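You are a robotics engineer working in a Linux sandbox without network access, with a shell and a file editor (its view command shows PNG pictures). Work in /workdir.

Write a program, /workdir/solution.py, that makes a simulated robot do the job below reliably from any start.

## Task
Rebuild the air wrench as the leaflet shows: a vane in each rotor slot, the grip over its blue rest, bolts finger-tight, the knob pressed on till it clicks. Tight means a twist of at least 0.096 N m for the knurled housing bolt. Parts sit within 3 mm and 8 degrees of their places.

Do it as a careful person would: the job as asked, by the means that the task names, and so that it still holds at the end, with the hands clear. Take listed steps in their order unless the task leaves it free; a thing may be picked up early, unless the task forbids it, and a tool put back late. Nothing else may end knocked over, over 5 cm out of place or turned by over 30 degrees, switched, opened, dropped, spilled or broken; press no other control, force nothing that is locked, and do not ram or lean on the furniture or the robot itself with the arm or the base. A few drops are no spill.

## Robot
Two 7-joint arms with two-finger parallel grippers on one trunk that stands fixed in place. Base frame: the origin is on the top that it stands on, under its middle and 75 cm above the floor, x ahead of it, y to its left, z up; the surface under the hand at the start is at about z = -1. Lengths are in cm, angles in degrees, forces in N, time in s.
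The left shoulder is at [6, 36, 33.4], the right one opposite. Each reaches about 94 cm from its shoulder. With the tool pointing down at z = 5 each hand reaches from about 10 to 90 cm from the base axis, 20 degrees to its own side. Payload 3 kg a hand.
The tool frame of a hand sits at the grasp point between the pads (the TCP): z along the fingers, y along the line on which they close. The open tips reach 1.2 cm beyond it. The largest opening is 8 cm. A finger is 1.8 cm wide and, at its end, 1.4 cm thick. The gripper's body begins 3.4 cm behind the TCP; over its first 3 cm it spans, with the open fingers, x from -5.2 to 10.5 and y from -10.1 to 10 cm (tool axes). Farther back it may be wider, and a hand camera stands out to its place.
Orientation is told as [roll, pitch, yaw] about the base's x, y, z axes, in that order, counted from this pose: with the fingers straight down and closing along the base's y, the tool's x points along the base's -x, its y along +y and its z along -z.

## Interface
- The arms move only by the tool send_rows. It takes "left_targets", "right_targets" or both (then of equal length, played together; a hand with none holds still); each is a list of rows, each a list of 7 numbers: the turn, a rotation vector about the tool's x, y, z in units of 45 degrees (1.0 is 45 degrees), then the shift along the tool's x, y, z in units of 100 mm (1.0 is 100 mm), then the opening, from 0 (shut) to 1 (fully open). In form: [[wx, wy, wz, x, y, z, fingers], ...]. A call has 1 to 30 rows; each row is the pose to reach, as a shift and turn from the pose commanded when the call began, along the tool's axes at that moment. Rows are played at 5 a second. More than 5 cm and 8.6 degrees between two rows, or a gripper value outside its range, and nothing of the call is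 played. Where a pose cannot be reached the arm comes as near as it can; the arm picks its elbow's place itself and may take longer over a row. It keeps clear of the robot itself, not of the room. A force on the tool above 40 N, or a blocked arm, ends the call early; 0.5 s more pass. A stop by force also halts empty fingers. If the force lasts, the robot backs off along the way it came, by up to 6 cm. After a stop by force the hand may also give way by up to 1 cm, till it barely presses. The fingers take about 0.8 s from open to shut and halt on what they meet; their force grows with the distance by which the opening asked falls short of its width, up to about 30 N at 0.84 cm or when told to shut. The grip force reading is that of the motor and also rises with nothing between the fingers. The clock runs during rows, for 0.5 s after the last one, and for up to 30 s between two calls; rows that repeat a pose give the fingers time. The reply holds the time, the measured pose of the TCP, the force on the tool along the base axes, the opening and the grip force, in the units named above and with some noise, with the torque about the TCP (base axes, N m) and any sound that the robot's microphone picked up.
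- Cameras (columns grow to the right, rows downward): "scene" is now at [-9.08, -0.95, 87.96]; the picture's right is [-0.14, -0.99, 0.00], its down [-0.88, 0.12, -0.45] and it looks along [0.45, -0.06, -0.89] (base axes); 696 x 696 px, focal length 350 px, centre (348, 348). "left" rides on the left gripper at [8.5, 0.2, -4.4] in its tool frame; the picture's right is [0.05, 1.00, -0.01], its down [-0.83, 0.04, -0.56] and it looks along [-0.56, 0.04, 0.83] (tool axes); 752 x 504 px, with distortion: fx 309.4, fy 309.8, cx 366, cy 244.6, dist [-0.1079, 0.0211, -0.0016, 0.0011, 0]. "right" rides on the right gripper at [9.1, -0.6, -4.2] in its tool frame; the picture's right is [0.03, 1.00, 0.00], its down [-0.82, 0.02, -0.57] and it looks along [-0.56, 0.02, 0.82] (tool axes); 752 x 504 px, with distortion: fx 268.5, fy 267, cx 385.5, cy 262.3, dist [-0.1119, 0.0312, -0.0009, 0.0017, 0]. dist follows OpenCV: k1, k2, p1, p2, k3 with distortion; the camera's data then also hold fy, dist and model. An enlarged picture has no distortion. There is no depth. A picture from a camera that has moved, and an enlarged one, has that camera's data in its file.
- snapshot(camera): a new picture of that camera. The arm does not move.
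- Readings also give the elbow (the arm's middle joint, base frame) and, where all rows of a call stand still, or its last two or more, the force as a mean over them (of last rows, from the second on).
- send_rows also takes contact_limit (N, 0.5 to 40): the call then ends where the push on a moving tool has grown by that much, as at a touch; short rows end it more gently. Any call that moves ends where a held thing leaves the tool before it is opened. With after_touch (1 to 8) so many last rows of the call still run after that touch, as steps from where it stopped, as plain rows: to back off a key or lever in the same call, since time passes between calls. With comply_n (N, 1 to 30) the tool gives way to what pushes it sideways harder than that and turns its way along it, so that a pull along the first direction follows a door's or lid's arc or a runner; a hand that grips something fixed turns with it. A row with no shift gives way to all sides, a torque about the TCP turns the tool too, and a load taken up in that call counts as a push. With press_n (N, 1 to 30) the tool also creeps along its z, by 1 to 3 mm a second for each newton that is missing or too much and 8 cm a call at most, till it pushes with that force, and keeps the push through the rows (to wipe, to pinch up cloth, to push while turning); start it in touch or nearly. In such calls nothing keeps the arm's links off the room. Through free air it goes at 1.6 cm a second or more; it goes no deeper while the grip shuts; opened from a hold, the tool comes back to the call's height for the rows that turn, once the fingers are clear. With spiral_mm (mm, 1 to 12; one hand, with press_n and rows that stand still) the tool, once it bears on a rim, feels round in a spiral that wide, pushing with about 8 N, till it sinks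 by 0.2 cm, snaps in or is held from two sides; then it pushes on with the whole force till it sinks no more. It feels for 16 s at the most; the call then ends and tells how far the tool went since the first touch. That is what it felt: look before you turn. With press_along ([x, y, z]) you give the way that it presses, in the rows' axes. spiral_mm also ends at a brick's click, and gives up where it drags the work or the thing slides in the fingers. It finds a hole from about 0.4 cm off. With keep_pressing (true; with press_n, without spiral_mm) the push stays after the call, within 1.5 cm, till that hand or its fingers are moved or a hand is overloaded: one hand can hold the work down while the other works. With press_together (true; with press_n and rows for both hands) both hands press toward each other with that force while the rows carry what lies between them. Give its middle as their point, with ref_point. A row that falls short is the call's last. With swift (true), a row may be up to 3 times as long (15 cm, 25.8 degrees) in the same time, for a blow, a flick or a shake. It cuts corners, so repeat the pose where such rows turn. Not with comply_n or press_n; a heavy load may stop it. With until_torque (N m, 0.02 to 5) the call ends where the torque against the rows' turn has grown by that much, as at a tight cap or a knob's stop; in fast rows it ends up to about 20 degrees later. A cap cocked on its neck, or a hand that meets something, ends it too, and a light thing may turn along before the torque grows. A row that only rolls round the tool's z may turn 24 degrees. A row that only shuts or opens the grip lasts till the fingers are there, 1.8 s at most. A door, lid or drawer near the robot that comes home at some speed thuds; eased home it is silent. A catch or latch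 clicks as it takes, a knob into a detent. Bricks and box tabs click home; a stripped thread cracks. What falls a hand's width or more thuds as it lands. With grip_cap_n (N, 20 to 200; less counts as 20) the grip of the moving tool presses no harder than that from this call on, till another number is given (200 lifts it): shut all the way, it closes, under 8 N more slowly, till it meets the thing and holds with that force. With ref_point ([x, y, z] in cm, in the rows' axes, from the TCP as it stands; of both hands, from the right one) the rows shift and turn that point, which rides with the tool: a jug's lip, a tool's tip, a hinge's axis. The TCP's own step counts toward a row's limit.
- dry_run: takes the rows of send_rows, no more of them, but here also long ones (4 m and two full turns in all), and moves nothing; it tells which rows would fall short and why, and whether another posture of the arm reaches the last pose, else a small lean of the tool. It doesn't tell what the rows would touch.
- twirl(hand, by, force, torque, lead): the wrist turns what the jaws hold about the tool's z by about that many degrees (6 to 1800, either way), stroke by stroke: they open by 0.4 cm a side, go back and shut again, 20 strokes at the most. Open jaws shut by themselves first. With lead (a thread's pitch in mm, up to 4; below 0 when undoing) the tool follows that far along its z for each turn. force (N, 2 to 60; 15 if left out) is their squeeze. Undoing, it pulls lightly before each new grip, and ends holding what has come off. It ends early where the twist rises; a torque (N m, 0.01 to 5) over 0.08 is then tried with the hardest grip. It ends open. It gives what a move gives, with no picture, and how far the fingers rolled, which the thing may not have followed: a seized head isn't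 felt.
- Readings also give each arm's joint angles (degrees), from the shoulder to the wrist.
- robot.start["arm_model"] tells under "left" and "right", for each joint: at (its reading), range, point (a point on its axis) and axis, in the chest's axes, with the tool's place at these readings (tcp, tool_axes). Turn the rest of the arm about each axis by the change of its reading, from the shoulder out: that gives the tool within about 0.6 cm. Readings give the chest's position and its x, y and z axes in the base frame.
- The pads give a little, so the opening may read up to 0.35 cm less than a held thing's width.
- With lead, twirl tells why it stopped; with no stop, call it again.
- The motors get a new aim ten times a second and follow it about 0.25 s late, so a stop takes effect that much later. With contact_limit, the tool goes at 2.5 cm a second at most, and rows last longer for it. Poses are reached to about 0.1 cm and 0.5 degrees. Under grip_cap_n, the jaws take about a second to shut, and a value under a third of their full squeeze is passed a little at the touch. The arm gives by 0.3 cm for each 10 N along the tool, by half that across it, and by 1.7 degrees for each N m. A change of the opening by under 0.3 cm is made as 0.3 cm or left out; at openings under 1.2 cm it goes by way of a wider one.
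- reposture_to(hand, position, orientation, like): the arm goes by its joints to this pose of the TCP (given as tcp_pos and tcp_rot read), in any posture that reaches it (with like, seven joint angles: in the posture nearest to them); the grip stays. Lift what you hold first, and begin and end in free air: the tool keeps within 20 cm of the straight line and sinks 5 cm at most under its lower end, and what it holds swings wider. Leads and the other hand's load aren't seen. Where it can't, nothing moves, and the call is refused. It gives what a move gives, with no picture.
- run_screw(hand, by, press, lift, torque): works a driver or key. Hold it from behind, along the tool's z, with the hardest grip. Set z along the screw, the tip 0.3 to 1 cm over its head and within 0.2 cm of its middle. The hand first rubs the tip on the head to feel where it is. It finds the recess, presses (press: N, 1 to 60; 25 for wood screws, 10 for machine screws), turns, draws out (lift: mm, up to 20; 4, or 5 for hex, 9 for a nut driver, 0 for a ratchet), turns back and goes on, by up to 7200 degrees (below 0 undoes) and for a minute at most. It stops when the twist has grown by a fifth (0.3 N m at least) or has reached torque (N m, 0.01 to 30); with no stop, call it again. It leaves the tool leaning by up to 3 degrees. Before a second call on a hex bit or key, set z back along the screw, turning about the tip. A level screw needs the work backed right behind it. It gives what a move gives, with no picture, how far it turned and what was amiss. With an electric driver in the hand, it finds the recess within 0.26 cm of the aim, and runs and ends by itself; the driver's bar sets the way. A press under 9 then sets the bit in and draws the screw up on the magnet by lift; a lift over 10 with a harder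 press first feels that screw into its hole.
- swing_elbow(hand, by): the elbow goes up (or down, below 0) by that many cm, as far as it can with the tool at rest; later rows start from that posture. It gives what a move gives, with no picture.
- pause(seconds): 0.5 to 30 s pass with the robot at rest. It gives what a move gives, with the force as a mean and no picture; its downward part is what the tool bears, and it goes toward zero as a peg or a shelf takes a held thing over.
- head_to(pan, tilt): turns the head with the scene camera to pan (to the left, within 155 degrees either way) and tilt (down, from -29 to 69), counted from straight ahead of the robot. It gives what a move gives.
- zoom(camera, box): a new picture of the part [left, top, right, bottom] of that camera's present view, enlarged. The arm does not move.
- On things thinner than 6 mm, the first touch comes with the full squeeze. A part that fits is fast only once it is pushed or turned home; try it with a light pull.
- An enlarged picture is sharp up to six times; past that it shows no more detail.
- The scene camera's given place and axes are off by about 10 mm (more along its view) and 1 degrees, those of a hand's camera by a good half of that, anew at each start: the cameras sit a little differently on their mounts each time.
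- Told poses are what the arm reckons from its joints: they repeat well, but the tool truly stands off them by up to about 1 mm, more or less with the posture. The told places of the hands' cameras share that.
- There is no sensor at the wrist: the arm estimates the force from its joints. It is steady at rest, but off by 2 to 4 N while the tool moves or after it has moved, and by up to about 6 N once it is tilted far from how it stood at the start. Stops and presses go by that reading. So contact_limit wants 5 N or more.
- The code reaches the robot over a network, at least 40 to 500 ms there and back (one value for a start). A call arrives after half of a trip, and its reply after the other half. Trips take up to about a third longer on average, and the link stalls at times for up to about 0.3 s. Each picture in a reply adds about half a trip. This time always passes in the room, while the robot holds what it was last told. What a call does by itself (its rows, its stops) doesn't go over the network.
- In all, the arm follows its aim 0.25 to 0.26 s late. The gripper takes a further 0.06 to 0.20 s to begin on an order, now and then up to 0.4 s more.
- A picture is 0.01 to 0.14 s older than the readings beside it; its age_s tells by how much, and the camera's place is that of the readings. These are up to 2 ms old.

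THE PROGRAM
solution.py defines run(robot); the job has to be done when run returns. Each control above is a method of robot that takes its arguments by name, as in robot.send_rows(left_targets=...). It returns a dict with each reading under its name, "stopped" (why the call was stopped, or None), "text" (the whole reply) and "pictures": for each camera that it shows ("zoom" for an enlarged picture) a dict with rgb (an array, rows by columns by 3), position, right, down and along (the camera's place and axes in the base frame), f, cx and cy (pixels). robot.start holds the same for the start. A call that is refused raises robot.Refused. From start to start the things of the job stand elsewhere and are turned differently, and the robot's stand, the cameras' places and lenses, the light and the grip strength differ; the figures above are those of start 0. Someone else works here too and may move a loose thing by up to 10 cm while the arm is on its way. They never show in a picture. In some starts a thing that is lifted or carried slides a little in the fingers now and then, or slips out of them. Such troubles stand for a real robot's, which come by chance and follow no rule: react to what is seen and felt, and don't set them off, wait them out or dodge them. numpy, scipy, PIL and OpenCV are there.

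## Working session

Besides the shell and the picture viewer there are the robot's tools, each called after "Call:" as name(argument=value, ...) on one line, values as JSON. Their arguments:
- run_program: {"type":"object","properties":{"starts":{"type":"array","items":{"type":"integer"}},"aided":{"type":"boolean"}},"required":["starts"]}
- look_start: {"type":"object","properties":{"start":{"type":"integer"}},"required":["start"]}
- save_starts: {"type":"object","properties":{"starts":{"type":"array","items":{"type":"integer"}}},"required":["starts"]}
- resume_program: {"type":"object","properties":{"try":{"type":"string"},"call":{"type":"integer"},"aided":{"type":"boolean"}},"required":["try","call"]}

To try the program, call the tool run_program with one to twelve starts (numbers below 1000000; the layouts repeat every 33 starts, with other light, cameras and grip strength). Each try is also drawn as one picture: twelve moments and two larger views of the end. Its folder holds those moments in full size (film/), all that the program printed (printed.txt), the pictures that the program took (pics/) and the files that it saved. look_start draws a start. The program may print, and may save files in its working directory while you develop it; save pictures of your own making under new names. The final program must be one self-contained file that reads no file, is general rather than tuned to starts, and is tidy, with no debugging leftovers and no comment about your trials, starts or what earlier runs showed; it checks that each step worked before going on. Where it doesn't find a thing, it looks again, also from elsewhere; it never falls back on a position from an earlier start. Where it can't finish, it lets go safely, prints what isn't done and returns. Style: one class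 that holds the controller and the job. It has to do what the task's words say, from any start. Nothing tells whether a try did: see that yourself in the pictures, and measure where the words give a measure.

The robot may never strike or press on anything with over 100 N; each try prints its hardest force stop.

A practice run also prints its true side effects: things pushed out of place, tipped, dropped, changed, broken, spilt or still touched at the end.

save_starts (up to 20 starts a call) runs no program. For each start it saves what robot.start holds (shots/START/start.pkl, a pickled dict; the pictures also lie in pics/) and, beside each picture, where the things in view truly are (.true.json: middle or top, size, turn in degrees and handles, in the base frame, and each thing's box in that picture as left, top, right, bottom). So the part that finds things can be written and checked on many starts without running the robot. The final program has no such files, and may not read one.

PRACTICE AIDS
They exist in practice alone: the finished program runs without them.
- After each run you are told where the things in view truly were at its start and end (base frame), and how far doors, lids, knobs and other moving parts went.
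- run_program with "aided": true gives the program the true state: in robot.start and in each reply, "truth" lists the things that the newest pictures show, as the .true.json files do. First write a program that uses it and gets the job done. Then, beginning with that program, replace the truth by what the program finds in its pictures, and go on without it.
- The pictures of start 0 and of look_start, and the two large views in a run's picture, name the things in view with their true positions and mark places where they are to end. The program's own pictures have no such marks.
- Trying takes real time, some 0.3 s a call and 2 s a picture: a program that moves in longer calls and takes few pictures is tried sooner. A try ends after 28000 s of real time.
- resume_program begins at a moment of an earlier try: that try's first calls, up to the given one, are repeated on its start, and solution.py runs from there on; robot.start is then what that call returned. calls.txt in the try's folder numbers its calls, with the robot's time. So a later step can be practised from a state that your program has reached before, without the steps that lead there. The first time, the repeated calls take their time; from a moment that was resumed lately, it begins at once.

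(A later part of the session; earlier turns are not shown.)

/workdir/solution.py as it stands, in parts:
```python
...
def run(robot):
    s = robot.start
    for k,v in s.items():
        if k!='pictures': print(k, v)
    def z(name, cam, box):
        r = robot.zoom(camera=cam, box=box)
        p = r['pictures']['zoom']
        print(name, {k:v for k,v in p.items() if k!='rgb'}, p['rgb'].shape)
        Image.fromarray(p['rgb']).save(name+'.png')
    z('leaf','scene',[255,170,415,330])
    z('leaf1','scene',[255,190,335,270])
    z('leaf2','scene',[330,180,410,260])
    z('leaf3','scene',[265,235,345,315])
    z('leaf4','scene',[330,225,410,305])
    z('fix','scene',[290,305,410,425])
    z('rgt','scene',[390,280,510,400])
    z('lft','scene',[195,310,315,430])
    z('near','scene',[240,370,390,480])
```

View /workdir/runs/002_start0/leaf.png

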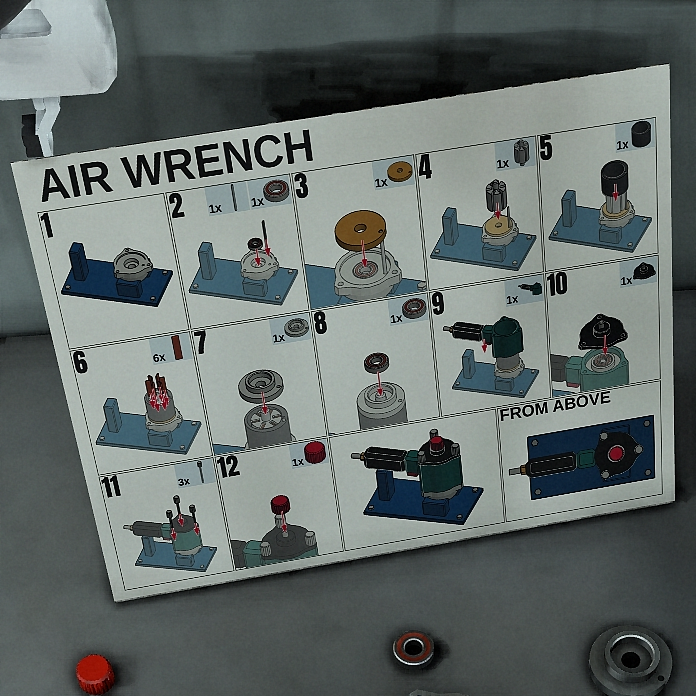

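View /workdir/runs/002_start0/leaf1.png

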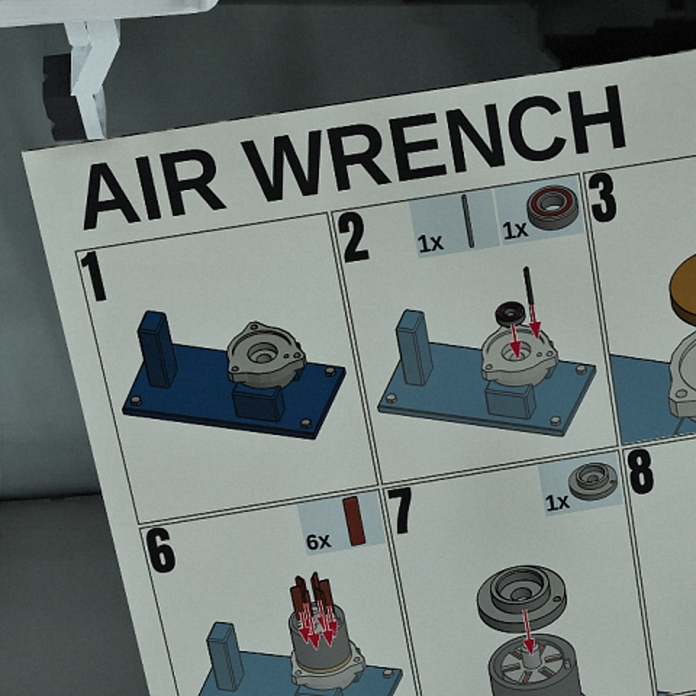

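View /workdir/runs/002_start0/leaf2.png

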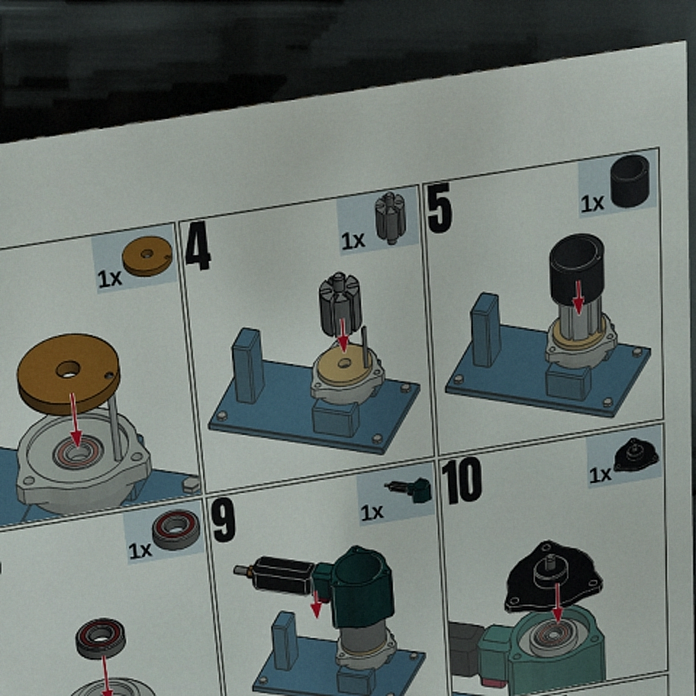

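View /workdir/runs/002_start0/leaf3.png

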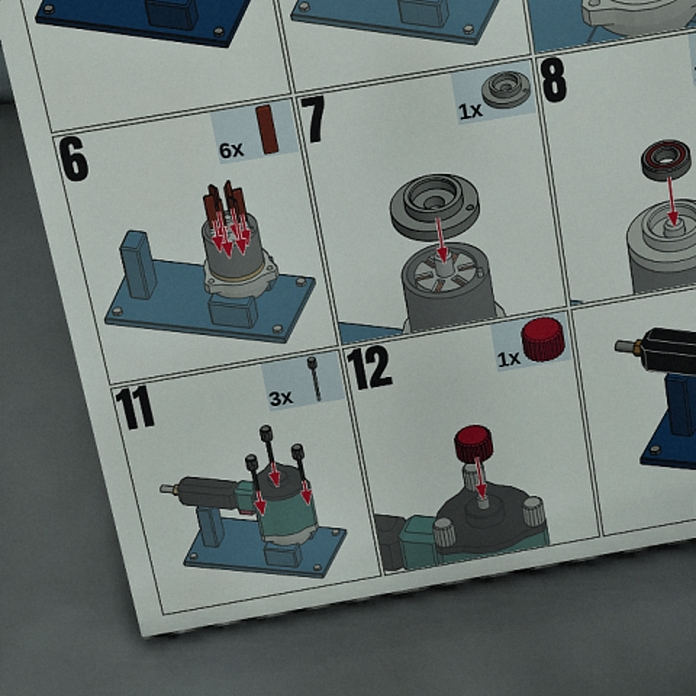

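View /workdir/runs/002_start0/leaf4.png

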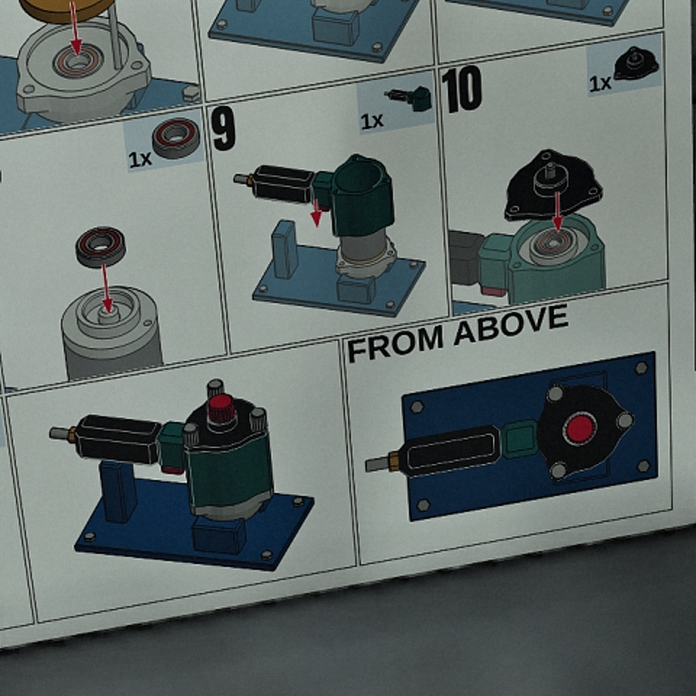

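View /workdir/runs/002_start0/fix.png

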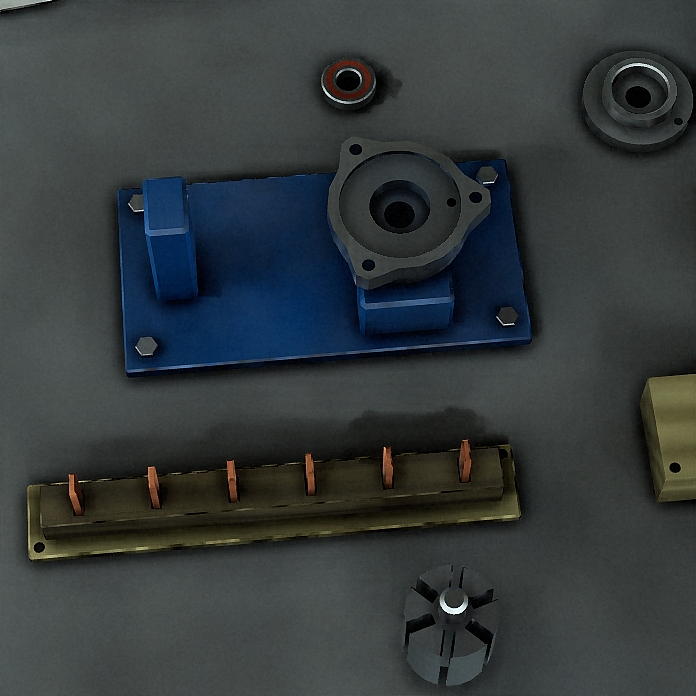

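View /workdir/runs/002_start0/rgt.png

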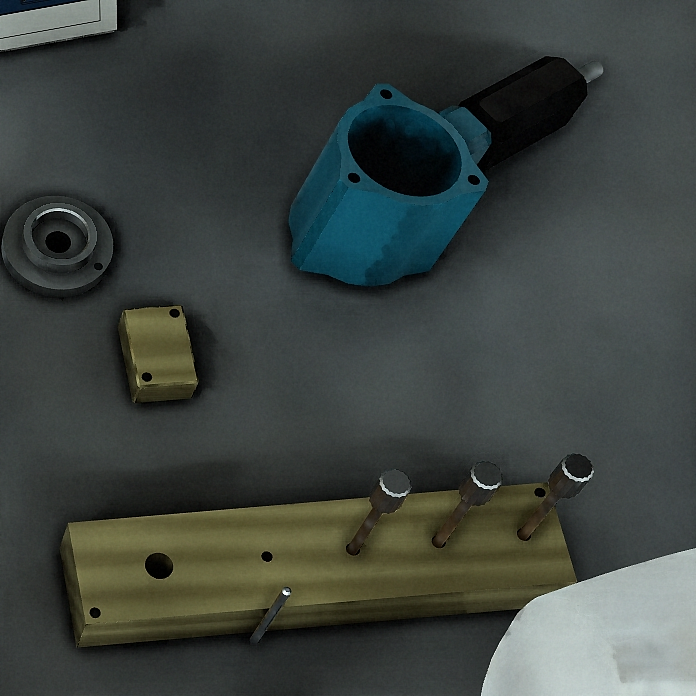

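View /workdir/runs/002_start0/lft.png

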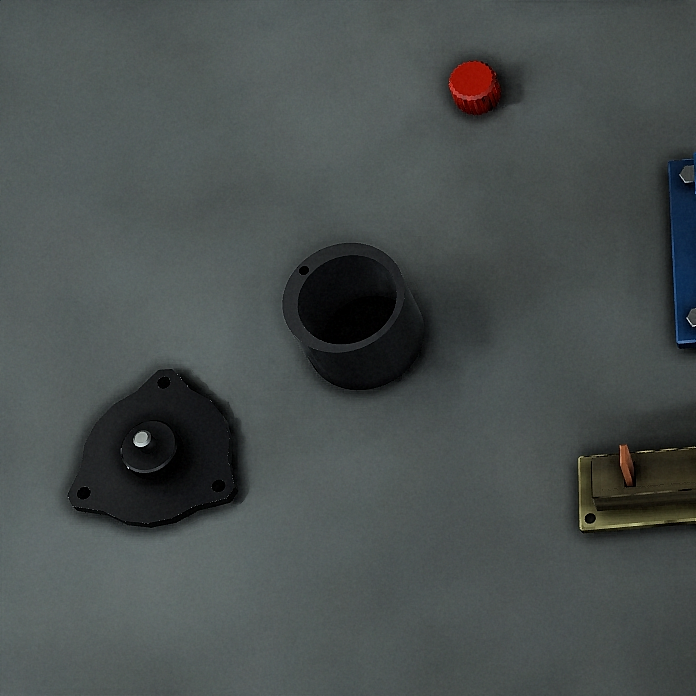

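View /workdir/runs/002_start0/near.png

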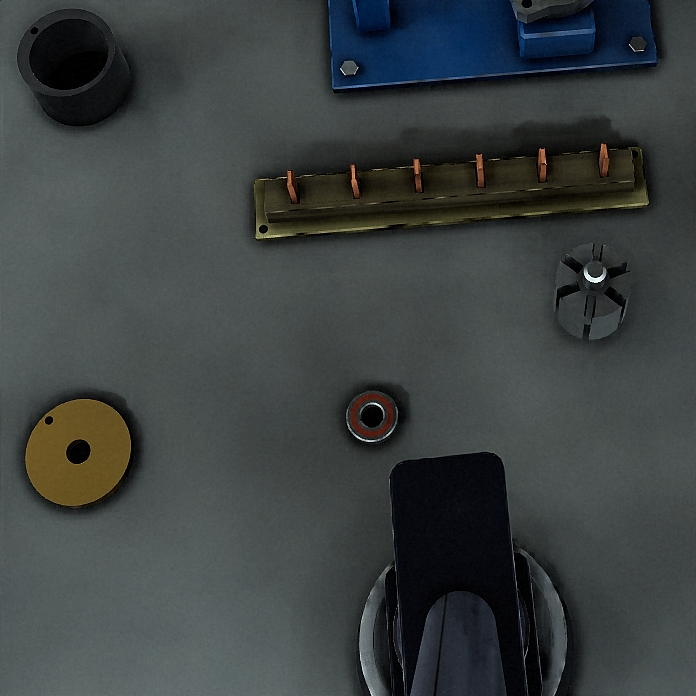

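View /workdir/runs/002_start0/film.png

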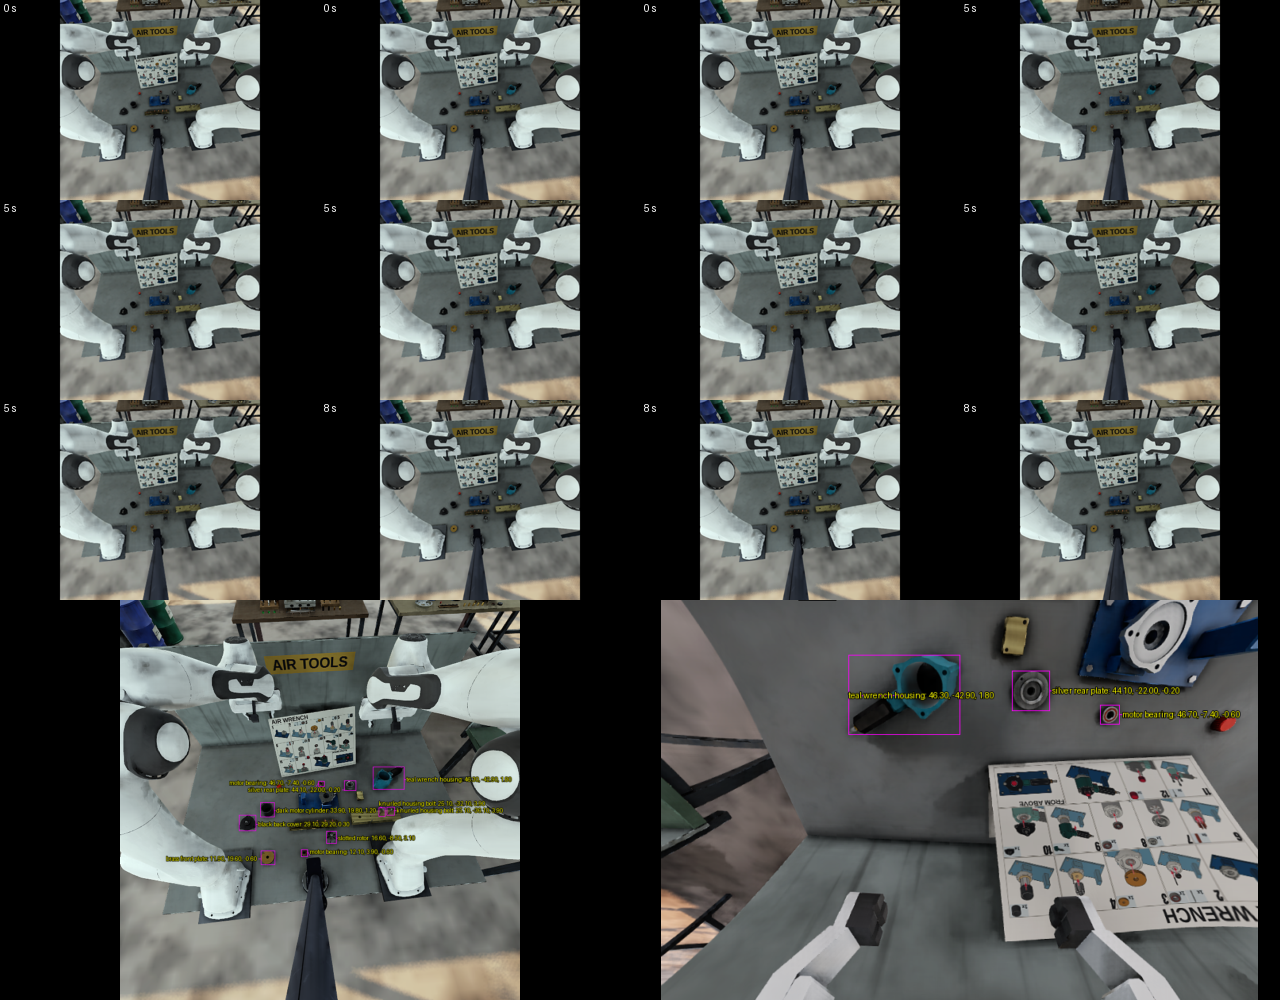

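```bash
cd /workdir; cat > mont.py <<'EOF'
import pickle, numpy as np, cv2, json
def ortho(p, z=-1, x0=0,x1=70,y0=-60,y1=60,s=6):
    xs = x1-(np.arange(int((x1-x0)*s))+.5)/s; ys = y1-(np.arange(int((y1-y0)*s))+.5)/s
    X,Y=np.meshgrid(xs,ys,indexing='ij')
    P=np.stack([X,Y,np.full_like(X,z)],-1)-np.array(p['position'])
    d=P@np.array(p['along']); u=p['f']*(P@np.array(p['right']))/d+p['cx']; v=p['f']*(P@np.array(p['down']))/d+p['cy']
    return cv2.remap(p['rgb'],u.astype('f4'),v.astype('f4'),cv2.INTER_CUBIC)
ims=[]
for i in range(20):
    s=pickle.load(open(f'shots/{i}/start.pkl','rb'))
    p=s['pictures']['scene']
    print(i, s['left_tcp_pos'], s['left_tcp_rot'], s['right_tcp_pos'], s['right_tcp_rot'], s['head pan, tilt'], p['position'], p['f'], p['rgb'].shape, [(s['pictures'][h]['f'], s['pictures'][h]['rgb'].shape) for h in ('left','right')])
    im=ortho(p,s=5.3,x1=60); im=(255*(im/255.)**0.7).astype('u1')
    cv2.putText(im,str(i),(5,25),0,1,(255,255,0),2); ims.append(im)
for k in range(2):
    m=np.vstack([np.hstack(ims[k*10+2*r:k*10+2*r+2]) for r in range(5)])
    cv2.imwrite(f'pics/m{k}.png',m[...,::-1])
EOF
python3 mont.py
```

```text
0 [65.87, 16.95, 27.84] [0.0, 0.0, 0.0] [50.79, -31.87, 32.68] [0.0, 0.0, 0.0] [-7.8, 63.1] [-9.08 -0.95 87.96] 350.0 (696, 696, 3) [(309.4, (504, 752, 3)), (268.5, (504, 752, 3))]
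1 [53.38, 23.93, 35.48] [0.0, 0.0, 0.0] [55.08, -22.37, 32.39] [0.0, 0.0, 0.0] [-1.5, 59.9] [-8.56 -0.19 88.37] 317.4 (696, 696, 3) [(240.4, (504, 752, 3)), (274.3, (504, 752, 3))]
2 [55.33, 12.39, 33.09] [0.0, 0.0, -0.1] [57.28, -29.51, 32.11] [0.0, 0.0, -0.1] [-13.7, 62.3] [-9.1  -1.68 88.06] 291.9 (696, 696, 3) [(241.6, (504, 752, 3)), (258.2, (504, 752, 3))]
3 [47.88, 47.14, 28.24] [0.1, 0.0, -0.1] [48.43, 2.84, 34.55] [0.0, 0.0, 0.0] [7.6, 66.3] [-9.55  0.85 87.58] 290.8 (696, 696, 3) [(266.3, (504, 752, 3)), (366.8, (504, 752, 3))]
4 [50.75, 22.22, 26.97] [0.0, -0.1, 0.0] [61.23, -28.02, 27.36] [0.0, 0.0, 0.0] [-4.1, 63.2] [-9.04 -0.5  87.95] 289.1 (696, 696, 3) [(289.1, (504, 752, 3)), (261.7, (504, 752, 3))]
5 [50.21, 44.63, 30.37] [0.1, 0.0, 0.0] [54.55, -4.86, 30.31] [0.0, 0.1, 0.0] [4.1, 68.1] [-9.77  0.44 87.38] 347.2 (696, 696, 3) [(256.5, (504, 752, 3)), (286.5, (504, 752, 3))]
6 [58.33, 11.57, 29.28] [0.0, 0.0, 0.0] [55.42, -32.7, 30.16] [0.0, 0.0, 0.0] [-10.6, 61.9] [-8.97 -1.31 88.11] 271.4 (696, 696, 3) [(235.7, (504, 752, 3)), (288.8, (504, 752, 3))]
7 [47.65, 21.89, 31.62] [0.0, 0.1, 0.0] [60.92, -22.43, 29.67] [0.1, -0.1, 0.1] [-15.7, 64.3] [-9.44 -1.85 87.81] 275.8 (696, 696, 3) [(258.0, (504, 752, 3)), (235.2, (504, 752, 3))]
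8 [51.86, 38.48, 31.74] [0.0, 0.0, -0.1] [55.96, -6.62, 30.47] [0.0, 0.0, 0.0] [2.3, 65.6] [-9.39  0.27 87.66] 353.6 (696, 696, 3) [(276.1, (504, 752, 3)), (279.2, (504, 752, 3))]
9 [55.48, 7.34, 36.0] [0.0, 0.0, 0.0] [56.98, -32.76, 31.78] [0.0, 0.0, 0.0] [-13.8, 63.4] [-9.26 -1.66 87.93] 261.0 (696, 696, 3) [(302.4, (504, 752, 3)), (385.7, (504, 752, 3))]
10 [54.51, 4.23, 34.2] [0.0, 0.0, 0.0] [49.34, -33.9, 31.06] [0.0, 0.0, 0.0] [-8.5, 61.7] [-8.89 -1.07 88.14] 296.1 (696, 696, 3) [(270.2, (504, 752, 3)), (291.9, (504, 752, 3))]
11 [46.22, 48.72, 36.96] [0.0, 0.0, -0.1] [48.45, 1.6, 29.82] [0.0, 0.0, 0.0] [1.3, 61.0] [-8.72  0.17 88.22] 269.6 (696, 696, 3) [(271.6, (504, 752, 3)), (261.6, (504, 752, 3))]
12 [44.58, 34.26, 34.98] [0.0, 0.0, 0.1] [64.36, -15.55, 31.58] [0.0, 0.0, 0.0] [6.6, 64.7] [-9.29  0.78 87.77] 296.3 (696, 696, 3) [(286.0, (504, 752, 3)), (296.3, (504, 752, 3))]
13 [54.89, 22.55, 27.99] [0.0, 0.0, 0.0] [53.48, -20.3, 31.7] [0.0, 0.1, -0.1] [-7.4, 68.8] [-9.91 -0.79 87.31] 361.3 (696, 696, 3) [(264.4, (504, 752, 3)), (250.3, (504, 752, 3))]
14 [53.8, 30.24, 36.49] [0.0, 0.0, 0.0] [57.96, -15.76, 33.88] [0.0, 0.0, 0.0] [3.6, 63.6] [-9.1   0.44 87.9 ] 342.0 (696, 696, 3) [(297.1, (504, 752, 3)), (284.8, (504, 752, 3))]
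15 [51.62, 36.67, 33.45] [0.0, -0.1, 0.0] [64.26, -12.07, 31.33] [0.0, 0.0, -0.1] [3.4, 67.9] [-9.74  0.37 87.4 ] 294.4 (696, 696, 3) [(321.2, (504, 752, 3)), (287.8, (504, 752, 3))]
16 [49.89, 44.05, 30.88] [0.0, 0.0, 0.0] [64.87, -13.61, 31.92] [0.0, 0.0, 0.0] [5.8, 68.8] [-9.89  0.62 87.31] 352.0 (696, 696, 3) [(264.9, (504, 752, 3)), (271.9, (504, 752, 3))]
17 [49.08, 37.58, 35.94] [0.0, 0.0, 0.0] [53.06, -11.31, 28.36] [0.0, -0.1, 0.1] [-2.4, 64.7] [-9.25 -0.28 87.77] 327.0 (696, 696, 3) [(263.1, (504, 752, 3)), (301.0, (504, 752, 3))]
18 [49.39, 45.53, 28.16] [0.0, 0.0, 0.0] [59.2, 4.07, 26.75] [0.1, 0.0, 0.0] [3.7, 60.4] [-8.65  0.48 88.3 ] 297.1 (696, 696, 3) [(334.9, (504, 752, 3)), (265.5, (504, 752, 3))]
19 [55.95, 15.27, 35.6] [0.0, 0.0, 0.0] [45.78, -23.71, 29.58] [0.1, 0.0, -0.1] [-12.0, 66.0] [-9.58 -1.36 87.62] 293.2 (696, 696, 3) [(283.4, (504, 752, 3)), (275.1, (504, 752, 3))]
```

View /workdir/pics/m0.png

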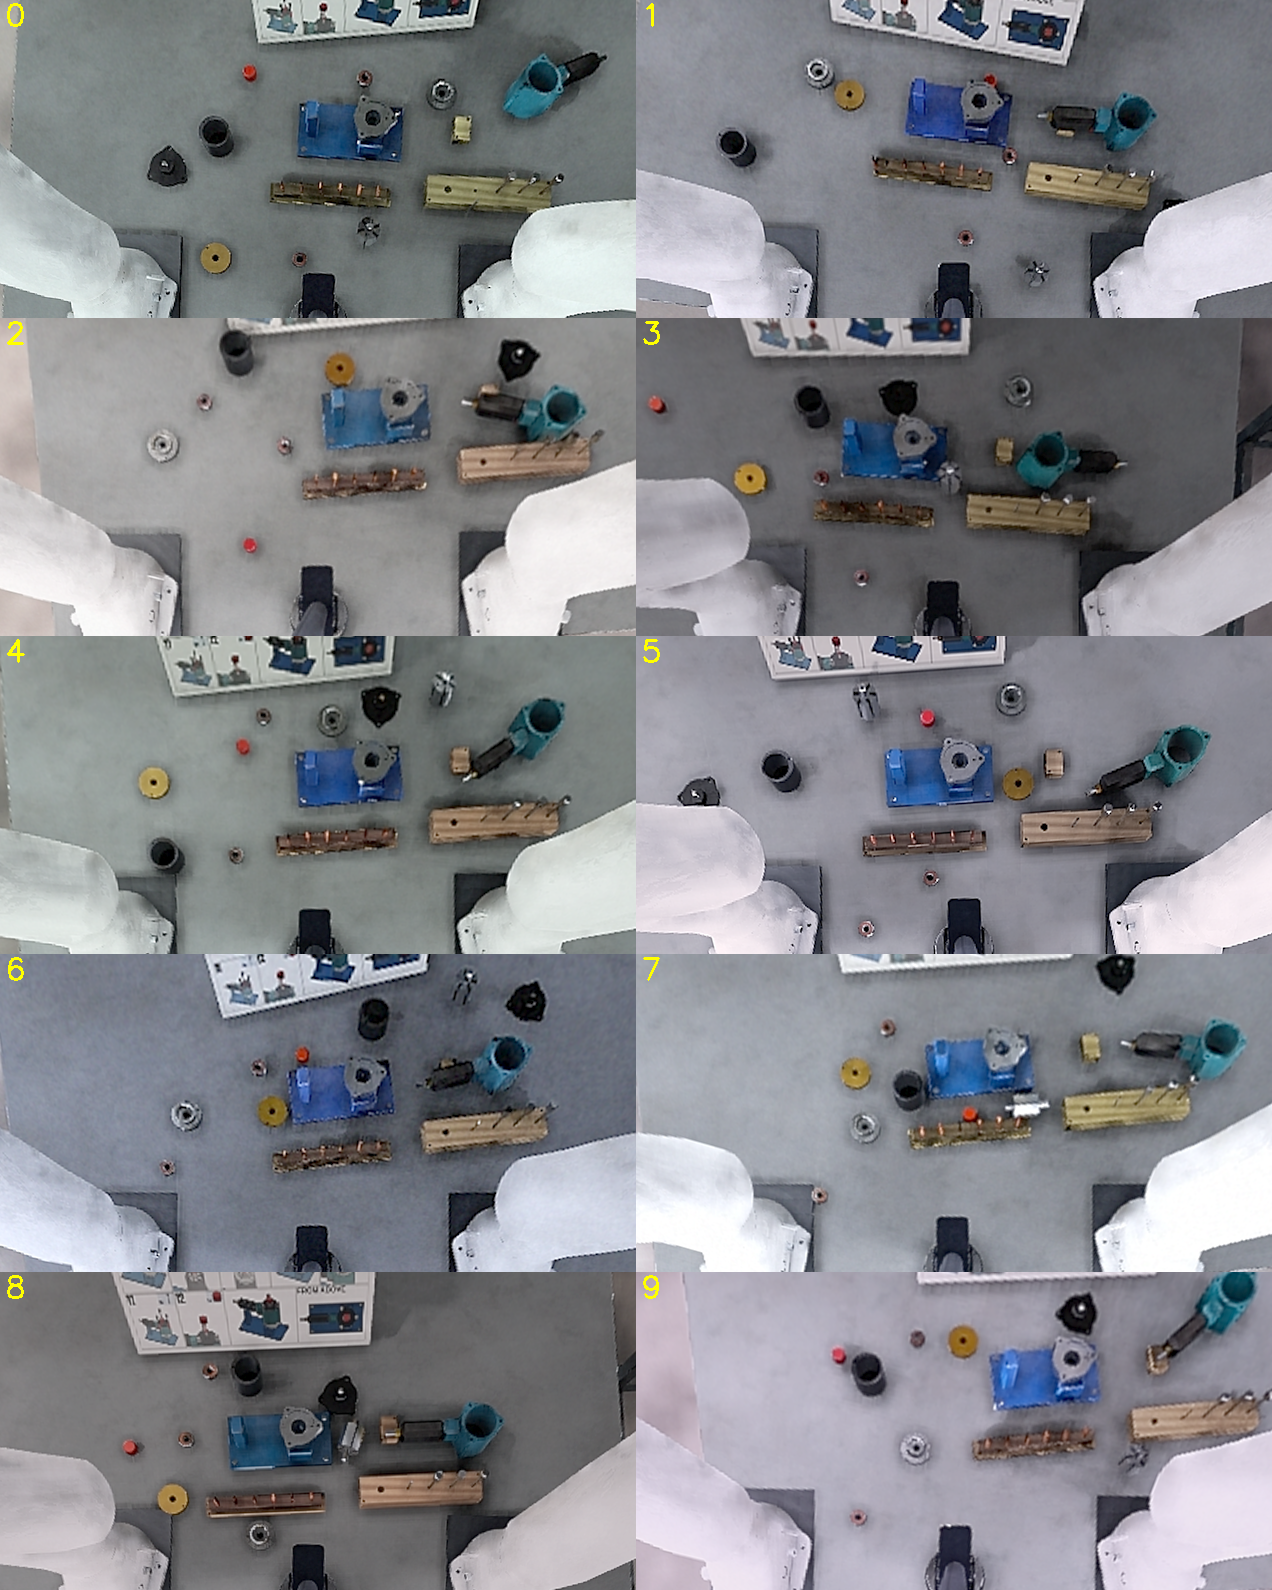

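View /workdir/pics/m1.png

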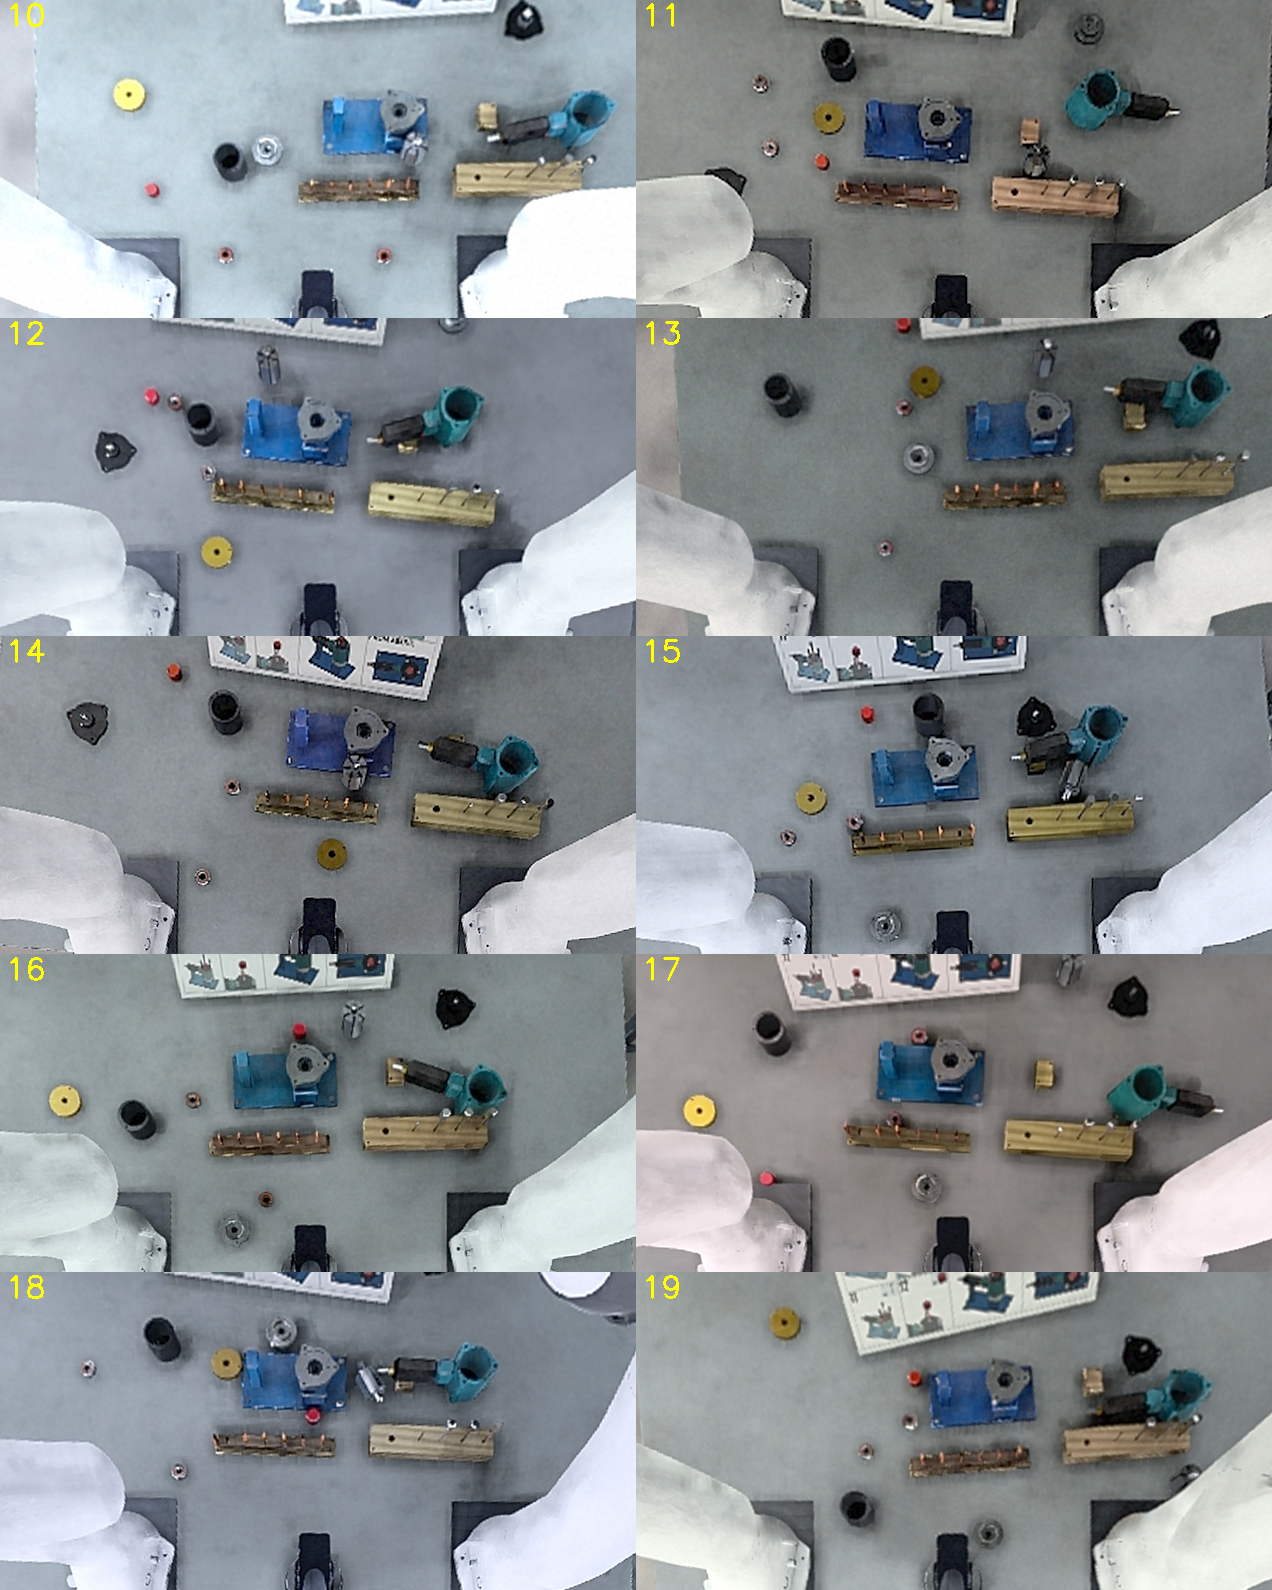

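```bash
cd /workdir; cat > tab.py <<'EOF'
import json,collections
T=collections.defaultdict(list)
for i in range(20):
    seen={}
    for c in ('scene','left','right'):
        for t in json.load(open(f'shots/{i}/pics/000_{c}.true.json'))['things']:
            seen[(t['name'],tuple(t['centre']))]=t
    for t in seen.values(): T[t['name']].append((i,t))
for n,l in T.items():
    print('==',n, set(tuple(t['size']) for i,t in l), set(k for i,t in l for k in t))
    if n in('rotor vane','knurled housing bolt'):
        d={}
        for i,t in l: d.setdefault(i,t)
        l=d.items()
    print('; '.join(f"{i}:{t['centre'][0]},{t['centre'][1]},{t['centre'][2]} y{t['yaw']:.0f}"+(f" T{t['tilt']}" if t['tilt'] else '') for i,t in l))
EOF
python3 tab.py
```

```text
== motor bearing {(2.8, 2.8, 0.8)} {'foot_top_z', 'name', 'size', 'yaw', 'centre', 'tilt', 'box'}
0:46.7,-7.4,-0.6 y27; 0:12.1,3.9,-0.6 y-154; 1:30.3,-10.4,-0.3 y-54; 1:14.5,-2.1,-0.3 y107; 2:40.2,21.3,-0.3 y28; 2:31.9,6.3,-0.3 y-123; 3:29.0,23.2,-0.4 y-46; 3:10.2,15.5,-0.4 y-30; 4:19.6,14.8,0.0 y13; 4:45.7,9.3,0.0 y80; 5:13.5,6.0,-0.5 y-5; 5:4.2,17.9,-0.5 y-68; 6:39.6,10.4,-0.1 y158; 6:20.6,27.8,-0.1 y-11; 7:45.0,12.1,-0.2 y-85; 7:13.7,24.8,-0.2 y126; 8:29.3,23.6,-0.1 y-22; 8:42.5,19.4,-0.1 y-105; 9:43.6,7.6,0.4 y-84; 9:10.7,18.0,0.4 y148; 10:12.1,-12.4,-0.1 y-53; 10:12.5,17.4,-0.1 y-121; 11:32.6,33.7,-0.1 y-116; 11:44.4,35.7,-0.1 y109; 12:43.5,26.5,-0.2 y65; 12:30.3,20.4,-0.2 y156; 13:15.8,13.5,-0.5 y-96; 13:41.7,10.1,-0.5 y-131; 14:29.6,16.4,-0.2 y175; 14:13.0,21.5,-0.2 y-121; 15:26.3,18.1,-0.5 y-1; 15:23.6,30.4,-0.5 y135; 16:14.3,8.1,0.1 y-96; 16:33.1,21.8,0.1 y87; 17:43.0,6.0,-0.5 y-92; 17:27.7,10.6,-0.5 y70; 18:20.8,25.6,0.0 y-46; 18:39.8,42.9,0.0 y17; 19:30.5,7.9,0.2 y31; 19:25.0,16.1,0.2 y-142
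== brass front plate {(5.6, 5.6, 0.8)} {'foot_top_z', 'name', 'size', 'yaw', 'centre', 'tilt', 'box'}
0:11.9,19.6,-0.6 y41; 1:41.6,20.3,-0.3 y170; 2:45.7,-4.0,-0.3 y62; 3:28.6,36.6,-0.4 y57; 4:33.3,29.9,0.0 y168; 5:30.4,-10.1,-0.5 y8; 6:31.3,7.8,-0.1 y162; 7:36.5,18.1,-0.2 y70; 8:17.8,25.9,-0.1 y-122; 9:43.3,-0.8,0.4 y132; 10:42.7,35.3,-0.1 y54; 11:38.2,23.0,-0.1 y-178; 12:15.5,18.9,-0.2 y-81; 13:46.5,6.4,-0.5 y-143; 14:17.6,-2.2,-0.2 y-64; 15:30.8,26.1,-0.5 y-51; 16:32.7,45.5,0.1 y-24; 17:29.3,46.4,-0.5 y32; 18:41.0,16.8,0.0 y-103; 19:48.5,31.0,0.2 y-45
== slotted rotor {(3.9, 4.0, 8.1), (4.0, 4.0, 8.1)} {'foot_top_z', 'name', 'size', 'yaw', 'centre', 'tilt', 'box'}
0:16.6,-8.5,3.1 y-165; 1:7.1,-15.0,3.3 y-62; 3:27.6,-1.1,3.3 y-30; 4:47.7,-23.1,3.6 y26; 5:43.2,16.7,3.2 y178; 6:52.4,-27.7,3.6 y-136; 7:29.8,-13.5,1.4 y6 T90; 8:29.0,-7.4,1.5 y74 T90; 9:20.7,-31.2,4.0 y125; 10:30.2,-17.4,3.6 y94; 11:29.4,-14.9,3.5 y7; 12:47.6,8.7,3.5 y-80; 13:48.0,-15.1,3.2 y64; 14:30.8,-5.8,3.4 y125; 15:33.5,-22.2,1.1 y-111 T90; 16:46.0,-8.0,3.8 y-33; 17:52.9,-21.0,3.1 y-33; 18:37.2,-10.0,1.6 y-60 T90; 19:18.3,-42.1,3.8 y-63
== dark motor cylinder {(5.6, 5.6, 4.4)} {'foot_top_z', 'name', 'size', 'yaw', 'centre', 'tilt', 'box'}
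0:33.9,19.8,1.2 y50; 1:30.5,41.0,1.5 y57; 2:47.7,14.7,1.5 y158; 3:41.3,24.5,1.4 y147; 4:19.0,27.3,1.8 y43; 5:32.3,32.5,1.3 y-61; 6:47.8,-11.4,1.7 y141; 7:32.4,8.1,1.6 y-28; 8:40.7,12.0,1.7 y81; 9:35.8,16.0,2.2 y59; 10:29.1,16.0,1.7 y-147; 11:48.0,20.8,1.7 y113; 12:38.2,21.0,1.6 y-154; 13:43.0,32.2,1.3 y-117; 14:41.9,17.4,1.6 y29; 15:45.3,4.0,1.3 y-100; 16:28.5,31.6,1.9 y151; 17:42.4,32.5,1.3 y98; 18:44.2,28.3,1.8 y-62; 19:13.5,17.5,2.0 y-51
== silver rear plate {(5.6, 5.6, 1.6)} {'foot_top_z', 'name', 'size', 'yaw', 'centre', 'tilt', 'box'}
0:44.1,-22.0,-0.2 y-133; 1:45.8,26.2,0.1 y-166; 2:32.1,29.1,0.1 y-164; 3:46.2,-14.3,0.0 y74; 4:44.6,-3.5,0.4 y34; 5:45.7,-8.9,-0.1 y35; 6:30.6,24.1,0.3 y-65; 7:26.3,16.4,0.2 y22; 8:11.2,9.2,0.3 y98; 9:23.5,7.4,0.8 y115; 10:32.1,9.4,0.3 y174; 11:55.9,-25.2,0.3 y114; 12:59.1,-25.3,0.2 y70; 13:32.3,7.4,-0.1 y-49; 14:63.9,-26.7,0.2 y63; 15:6.9,12.4,-0.1 y-28; 16:8.6,14.1,0.5 y-167; 17:15.2,4.8,-0.1 y-40; 18:47.1,6.6,0.4 y11; 19:9.4,-6.8,0.6 y148
== teal wrench housing {(20.8, 7.6, 6.6), (20.7, 7.6, 6.6)} {'foot_top_z', 'name', 'size', 'yaw', 'centre', 'tilt', 'box'}
0:46.3,-42.9,1.8 y119 T10; 1:35.7,-25.5,2.6 y-93; 2:36.0,-35.9,2.6 y-101; 3:31.7,-24.3,2.0 y93 T10; 4:37.7,-35.3,2.9 y-55; 5:31.6,-31.9,1.9 y-70 T10; 6:37.3,-29.4,2.8 y-76; 7:39.9,-41.3,2.2 y-100 T10; 8:30.4,-24.1,2.7 y-87 T1; 9:45.9,-43.2,3.3 y-48; 10:34.7,-42.0,2.3 y-82 T10; 11:40.4,-31.2,2.2 y88 T10; 12:37.2,-18.7,2.7 y-73; 13:42.0,-36.1,2.4 y-96; 14:34.2,-27.3,2.7 y-103; 15:39.3,-20.8,2.4 y-75; 16:34.7,-25.2,3.0 y-109; 17:29.9,-39.0,1.9 y83 T10; 18:38.4,-21.9,2.9 y-92; 19:32.6,-35.5,2.6 y-85 T10
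== black back cover {(7.6, 7.6, 2.6)} {'foot_top_z', 'name', 'size', 'yaw', 'centre', 'tilt', 'box'}
0:29.1,29.2,0.3 y-3; 1:19.4,-42.7,0.6 y41; 2:46.8,-36.3,0.6 y158; 3:44.7,8.9,0.5 y72; 4:47.2,-12.6,0.9 y175; 5:28.9,48.0,0.4 y-30; 6:52.3,-41.0,0.8 y97; 7:55.8,-30.4,0.7 y68; 8:37.9,-5.7,0.8 y-140; 9:49.3,-22.2,1.3 y-29; 10:55.6,-38.6,0.8 y124; 11:25.6,42.6,0.8 y51; 12:34.8,38.2,0.7 y34; 13:54.1,-44.0,0.4 y85; 14:41.2,42.6,0.7 y-48; 15:45.6,-16.2,0.4 y-112; 16:50.9,-28.0,1.0 y-82; 17:49.7,-32.6,0.4 y108; 18:61.7,-22.7,0.9 y147; 19:42.9,-35.9,1.1 y-84
== knurled housing bolt {(1.4, 1.4, 9.7), (1.4, 1.4, 9.8)} {'foot_top_z', 'name', 'size', 'yaw', 'centre', 'tilt'}
0:25.1,-32.1,3.9 y-91 T2; 1:24.2,-26.4,4.2 y-97 T2; 2:28.2,-38.7,4.2 y-86 T2; 3:22.2,-17.4,4.1 y-93 T2; 4:25.0,-34.5,4.5 y-87 T2; 5:22.1,-23.4,4.0 y-88 T2; 6:27.5,-33.8,4.4 y-83 T2; 7:29.6,-33.4,4.3 y-84 T2; 8:20.0,-22.0,4.4 y-86 T2; 9:29.6,-44.4,4.9 y-83 T2; 10:25.8,-38.3,4.4 y-89 T2; 11:23.8,-20.4,4.4 y-93 T2; 12:23.7,-22.1,4.3 y-96 T2; 13:27.9,-39.1,4.0 y-87 T2; 14:24.7,-29.8,4.3 y-95 T2; 15:26.2,-23.2,4.0 y-86 T2; 16:26.6,-23.2,4.6 y-89 T2; 17:23.2,-22.6,4.0 y-94 T2; 18:26.3,-23.1,4.5 y-91 T2; 19:26.2,-33.8,4.7 y-86 T2
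== red power knob {(2.4, 2.4, 1.6)} {'foot_top_z', 'name', 'size', 'yaw', 'centre', 'tilt', 'box'}
0:46.8,14.2,-0.2 y126; 1:44.2,-6.4,0.1 y-109; 2:13.5,12.9,0.1 y110; 3:42.1,53.9,0.0 y-165; 4:39.8,13.1,0.4 y165; 5:42.2,6.3,-0.1 y107; 6:41.9,1.9,0.3 y146; 7:28.5,-3.1,0.2 y-135; 8:27.3,34.0,0.3 y-106; 9:39.9,21.8,0.8 y160; 10:24.6,31.0,0.3 y101; 11:29.8,24.0,0.3 y95; 12:44.3,30.7,0.2 y-103; 13:56.8,10.3,-0.1 y-23; 14:49.9,27.1,0.2 y-20; 15:46.4,15.5,-0.1 y133; 16:45.9,1.7,0.5 y-36; 17:16.6,33.9,-0.1 y-84; 18:31.1,0.4,0.4 y-17; 19:38.2,6.8,0.6 y-85
== leaflet {(42.2, 19.4, 26.7), (44.0, 20.2, 27.8), (39.4, 18.1, 24.9), (41.0, 18.8, 25.9), (40.1, 18.4, 25.3), (40.8, 18.7, 25.8), (40.9, 18.7, 25.8), (42.4, 19.4, 26.8), (41.6, 19.1, 26.3), (42.4, 19.5, 26.8), (39.1, 17.9, 24.7), (40.0, 18.3, 25.2), (45.3, 20.8, 28.6), (45.5, 20.8, 28.7), (40.6, 18.6, 25.7), (42.9, 19.7, 27.1), (44.8, 20.5, 28.3), (43.9, 20.1, 27.7)} {'foot_top_z', 'name', 'size', 'yaw', 'centre', 'tilt', 'box'}
0:64.3,-6.3,11.9 y-84; 1:62.2,-0.4,13.6 y-100; 2:64.0,-5.4,13.5 y-86; 3:61.9,16.2,12.1 y-88; 4:60.8,6.5,12.5 y-85; 5:60.8,14.0,12.5 y-87; 6:62.7,-0.2,12.1 y-77; 7:66.7,-0.2,13.0 y-86; 8:57.0,11.7,13.4 y-86; 9:65.2,-13.7,13.8 y-86; 10:65.9,-13.5,11.9 y-87; 11:65.6,9.8,12.8 y-94; 12:66.3,8.2,13.0 y-97; 13:65.7,-12.8,12.0 y-85; 14:58.0,-0.5,12.0 y-98; 15:63.1,9.1,13.0 y-84; 16:62.5,4.6,12.2 y-87; 17:59.1,9.3,12.2 y-85; 18:65.1,6.4,13.0 y-97; 19:58.0,-2.5,14.1 y-77
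== rotor vane {(1.0, 0.3, 4.3)} {'foot_top_z', 'name', 'size', 'yaw', 'centre', 'tilt'}
7:26.4,-11.7,2.2 y6
```

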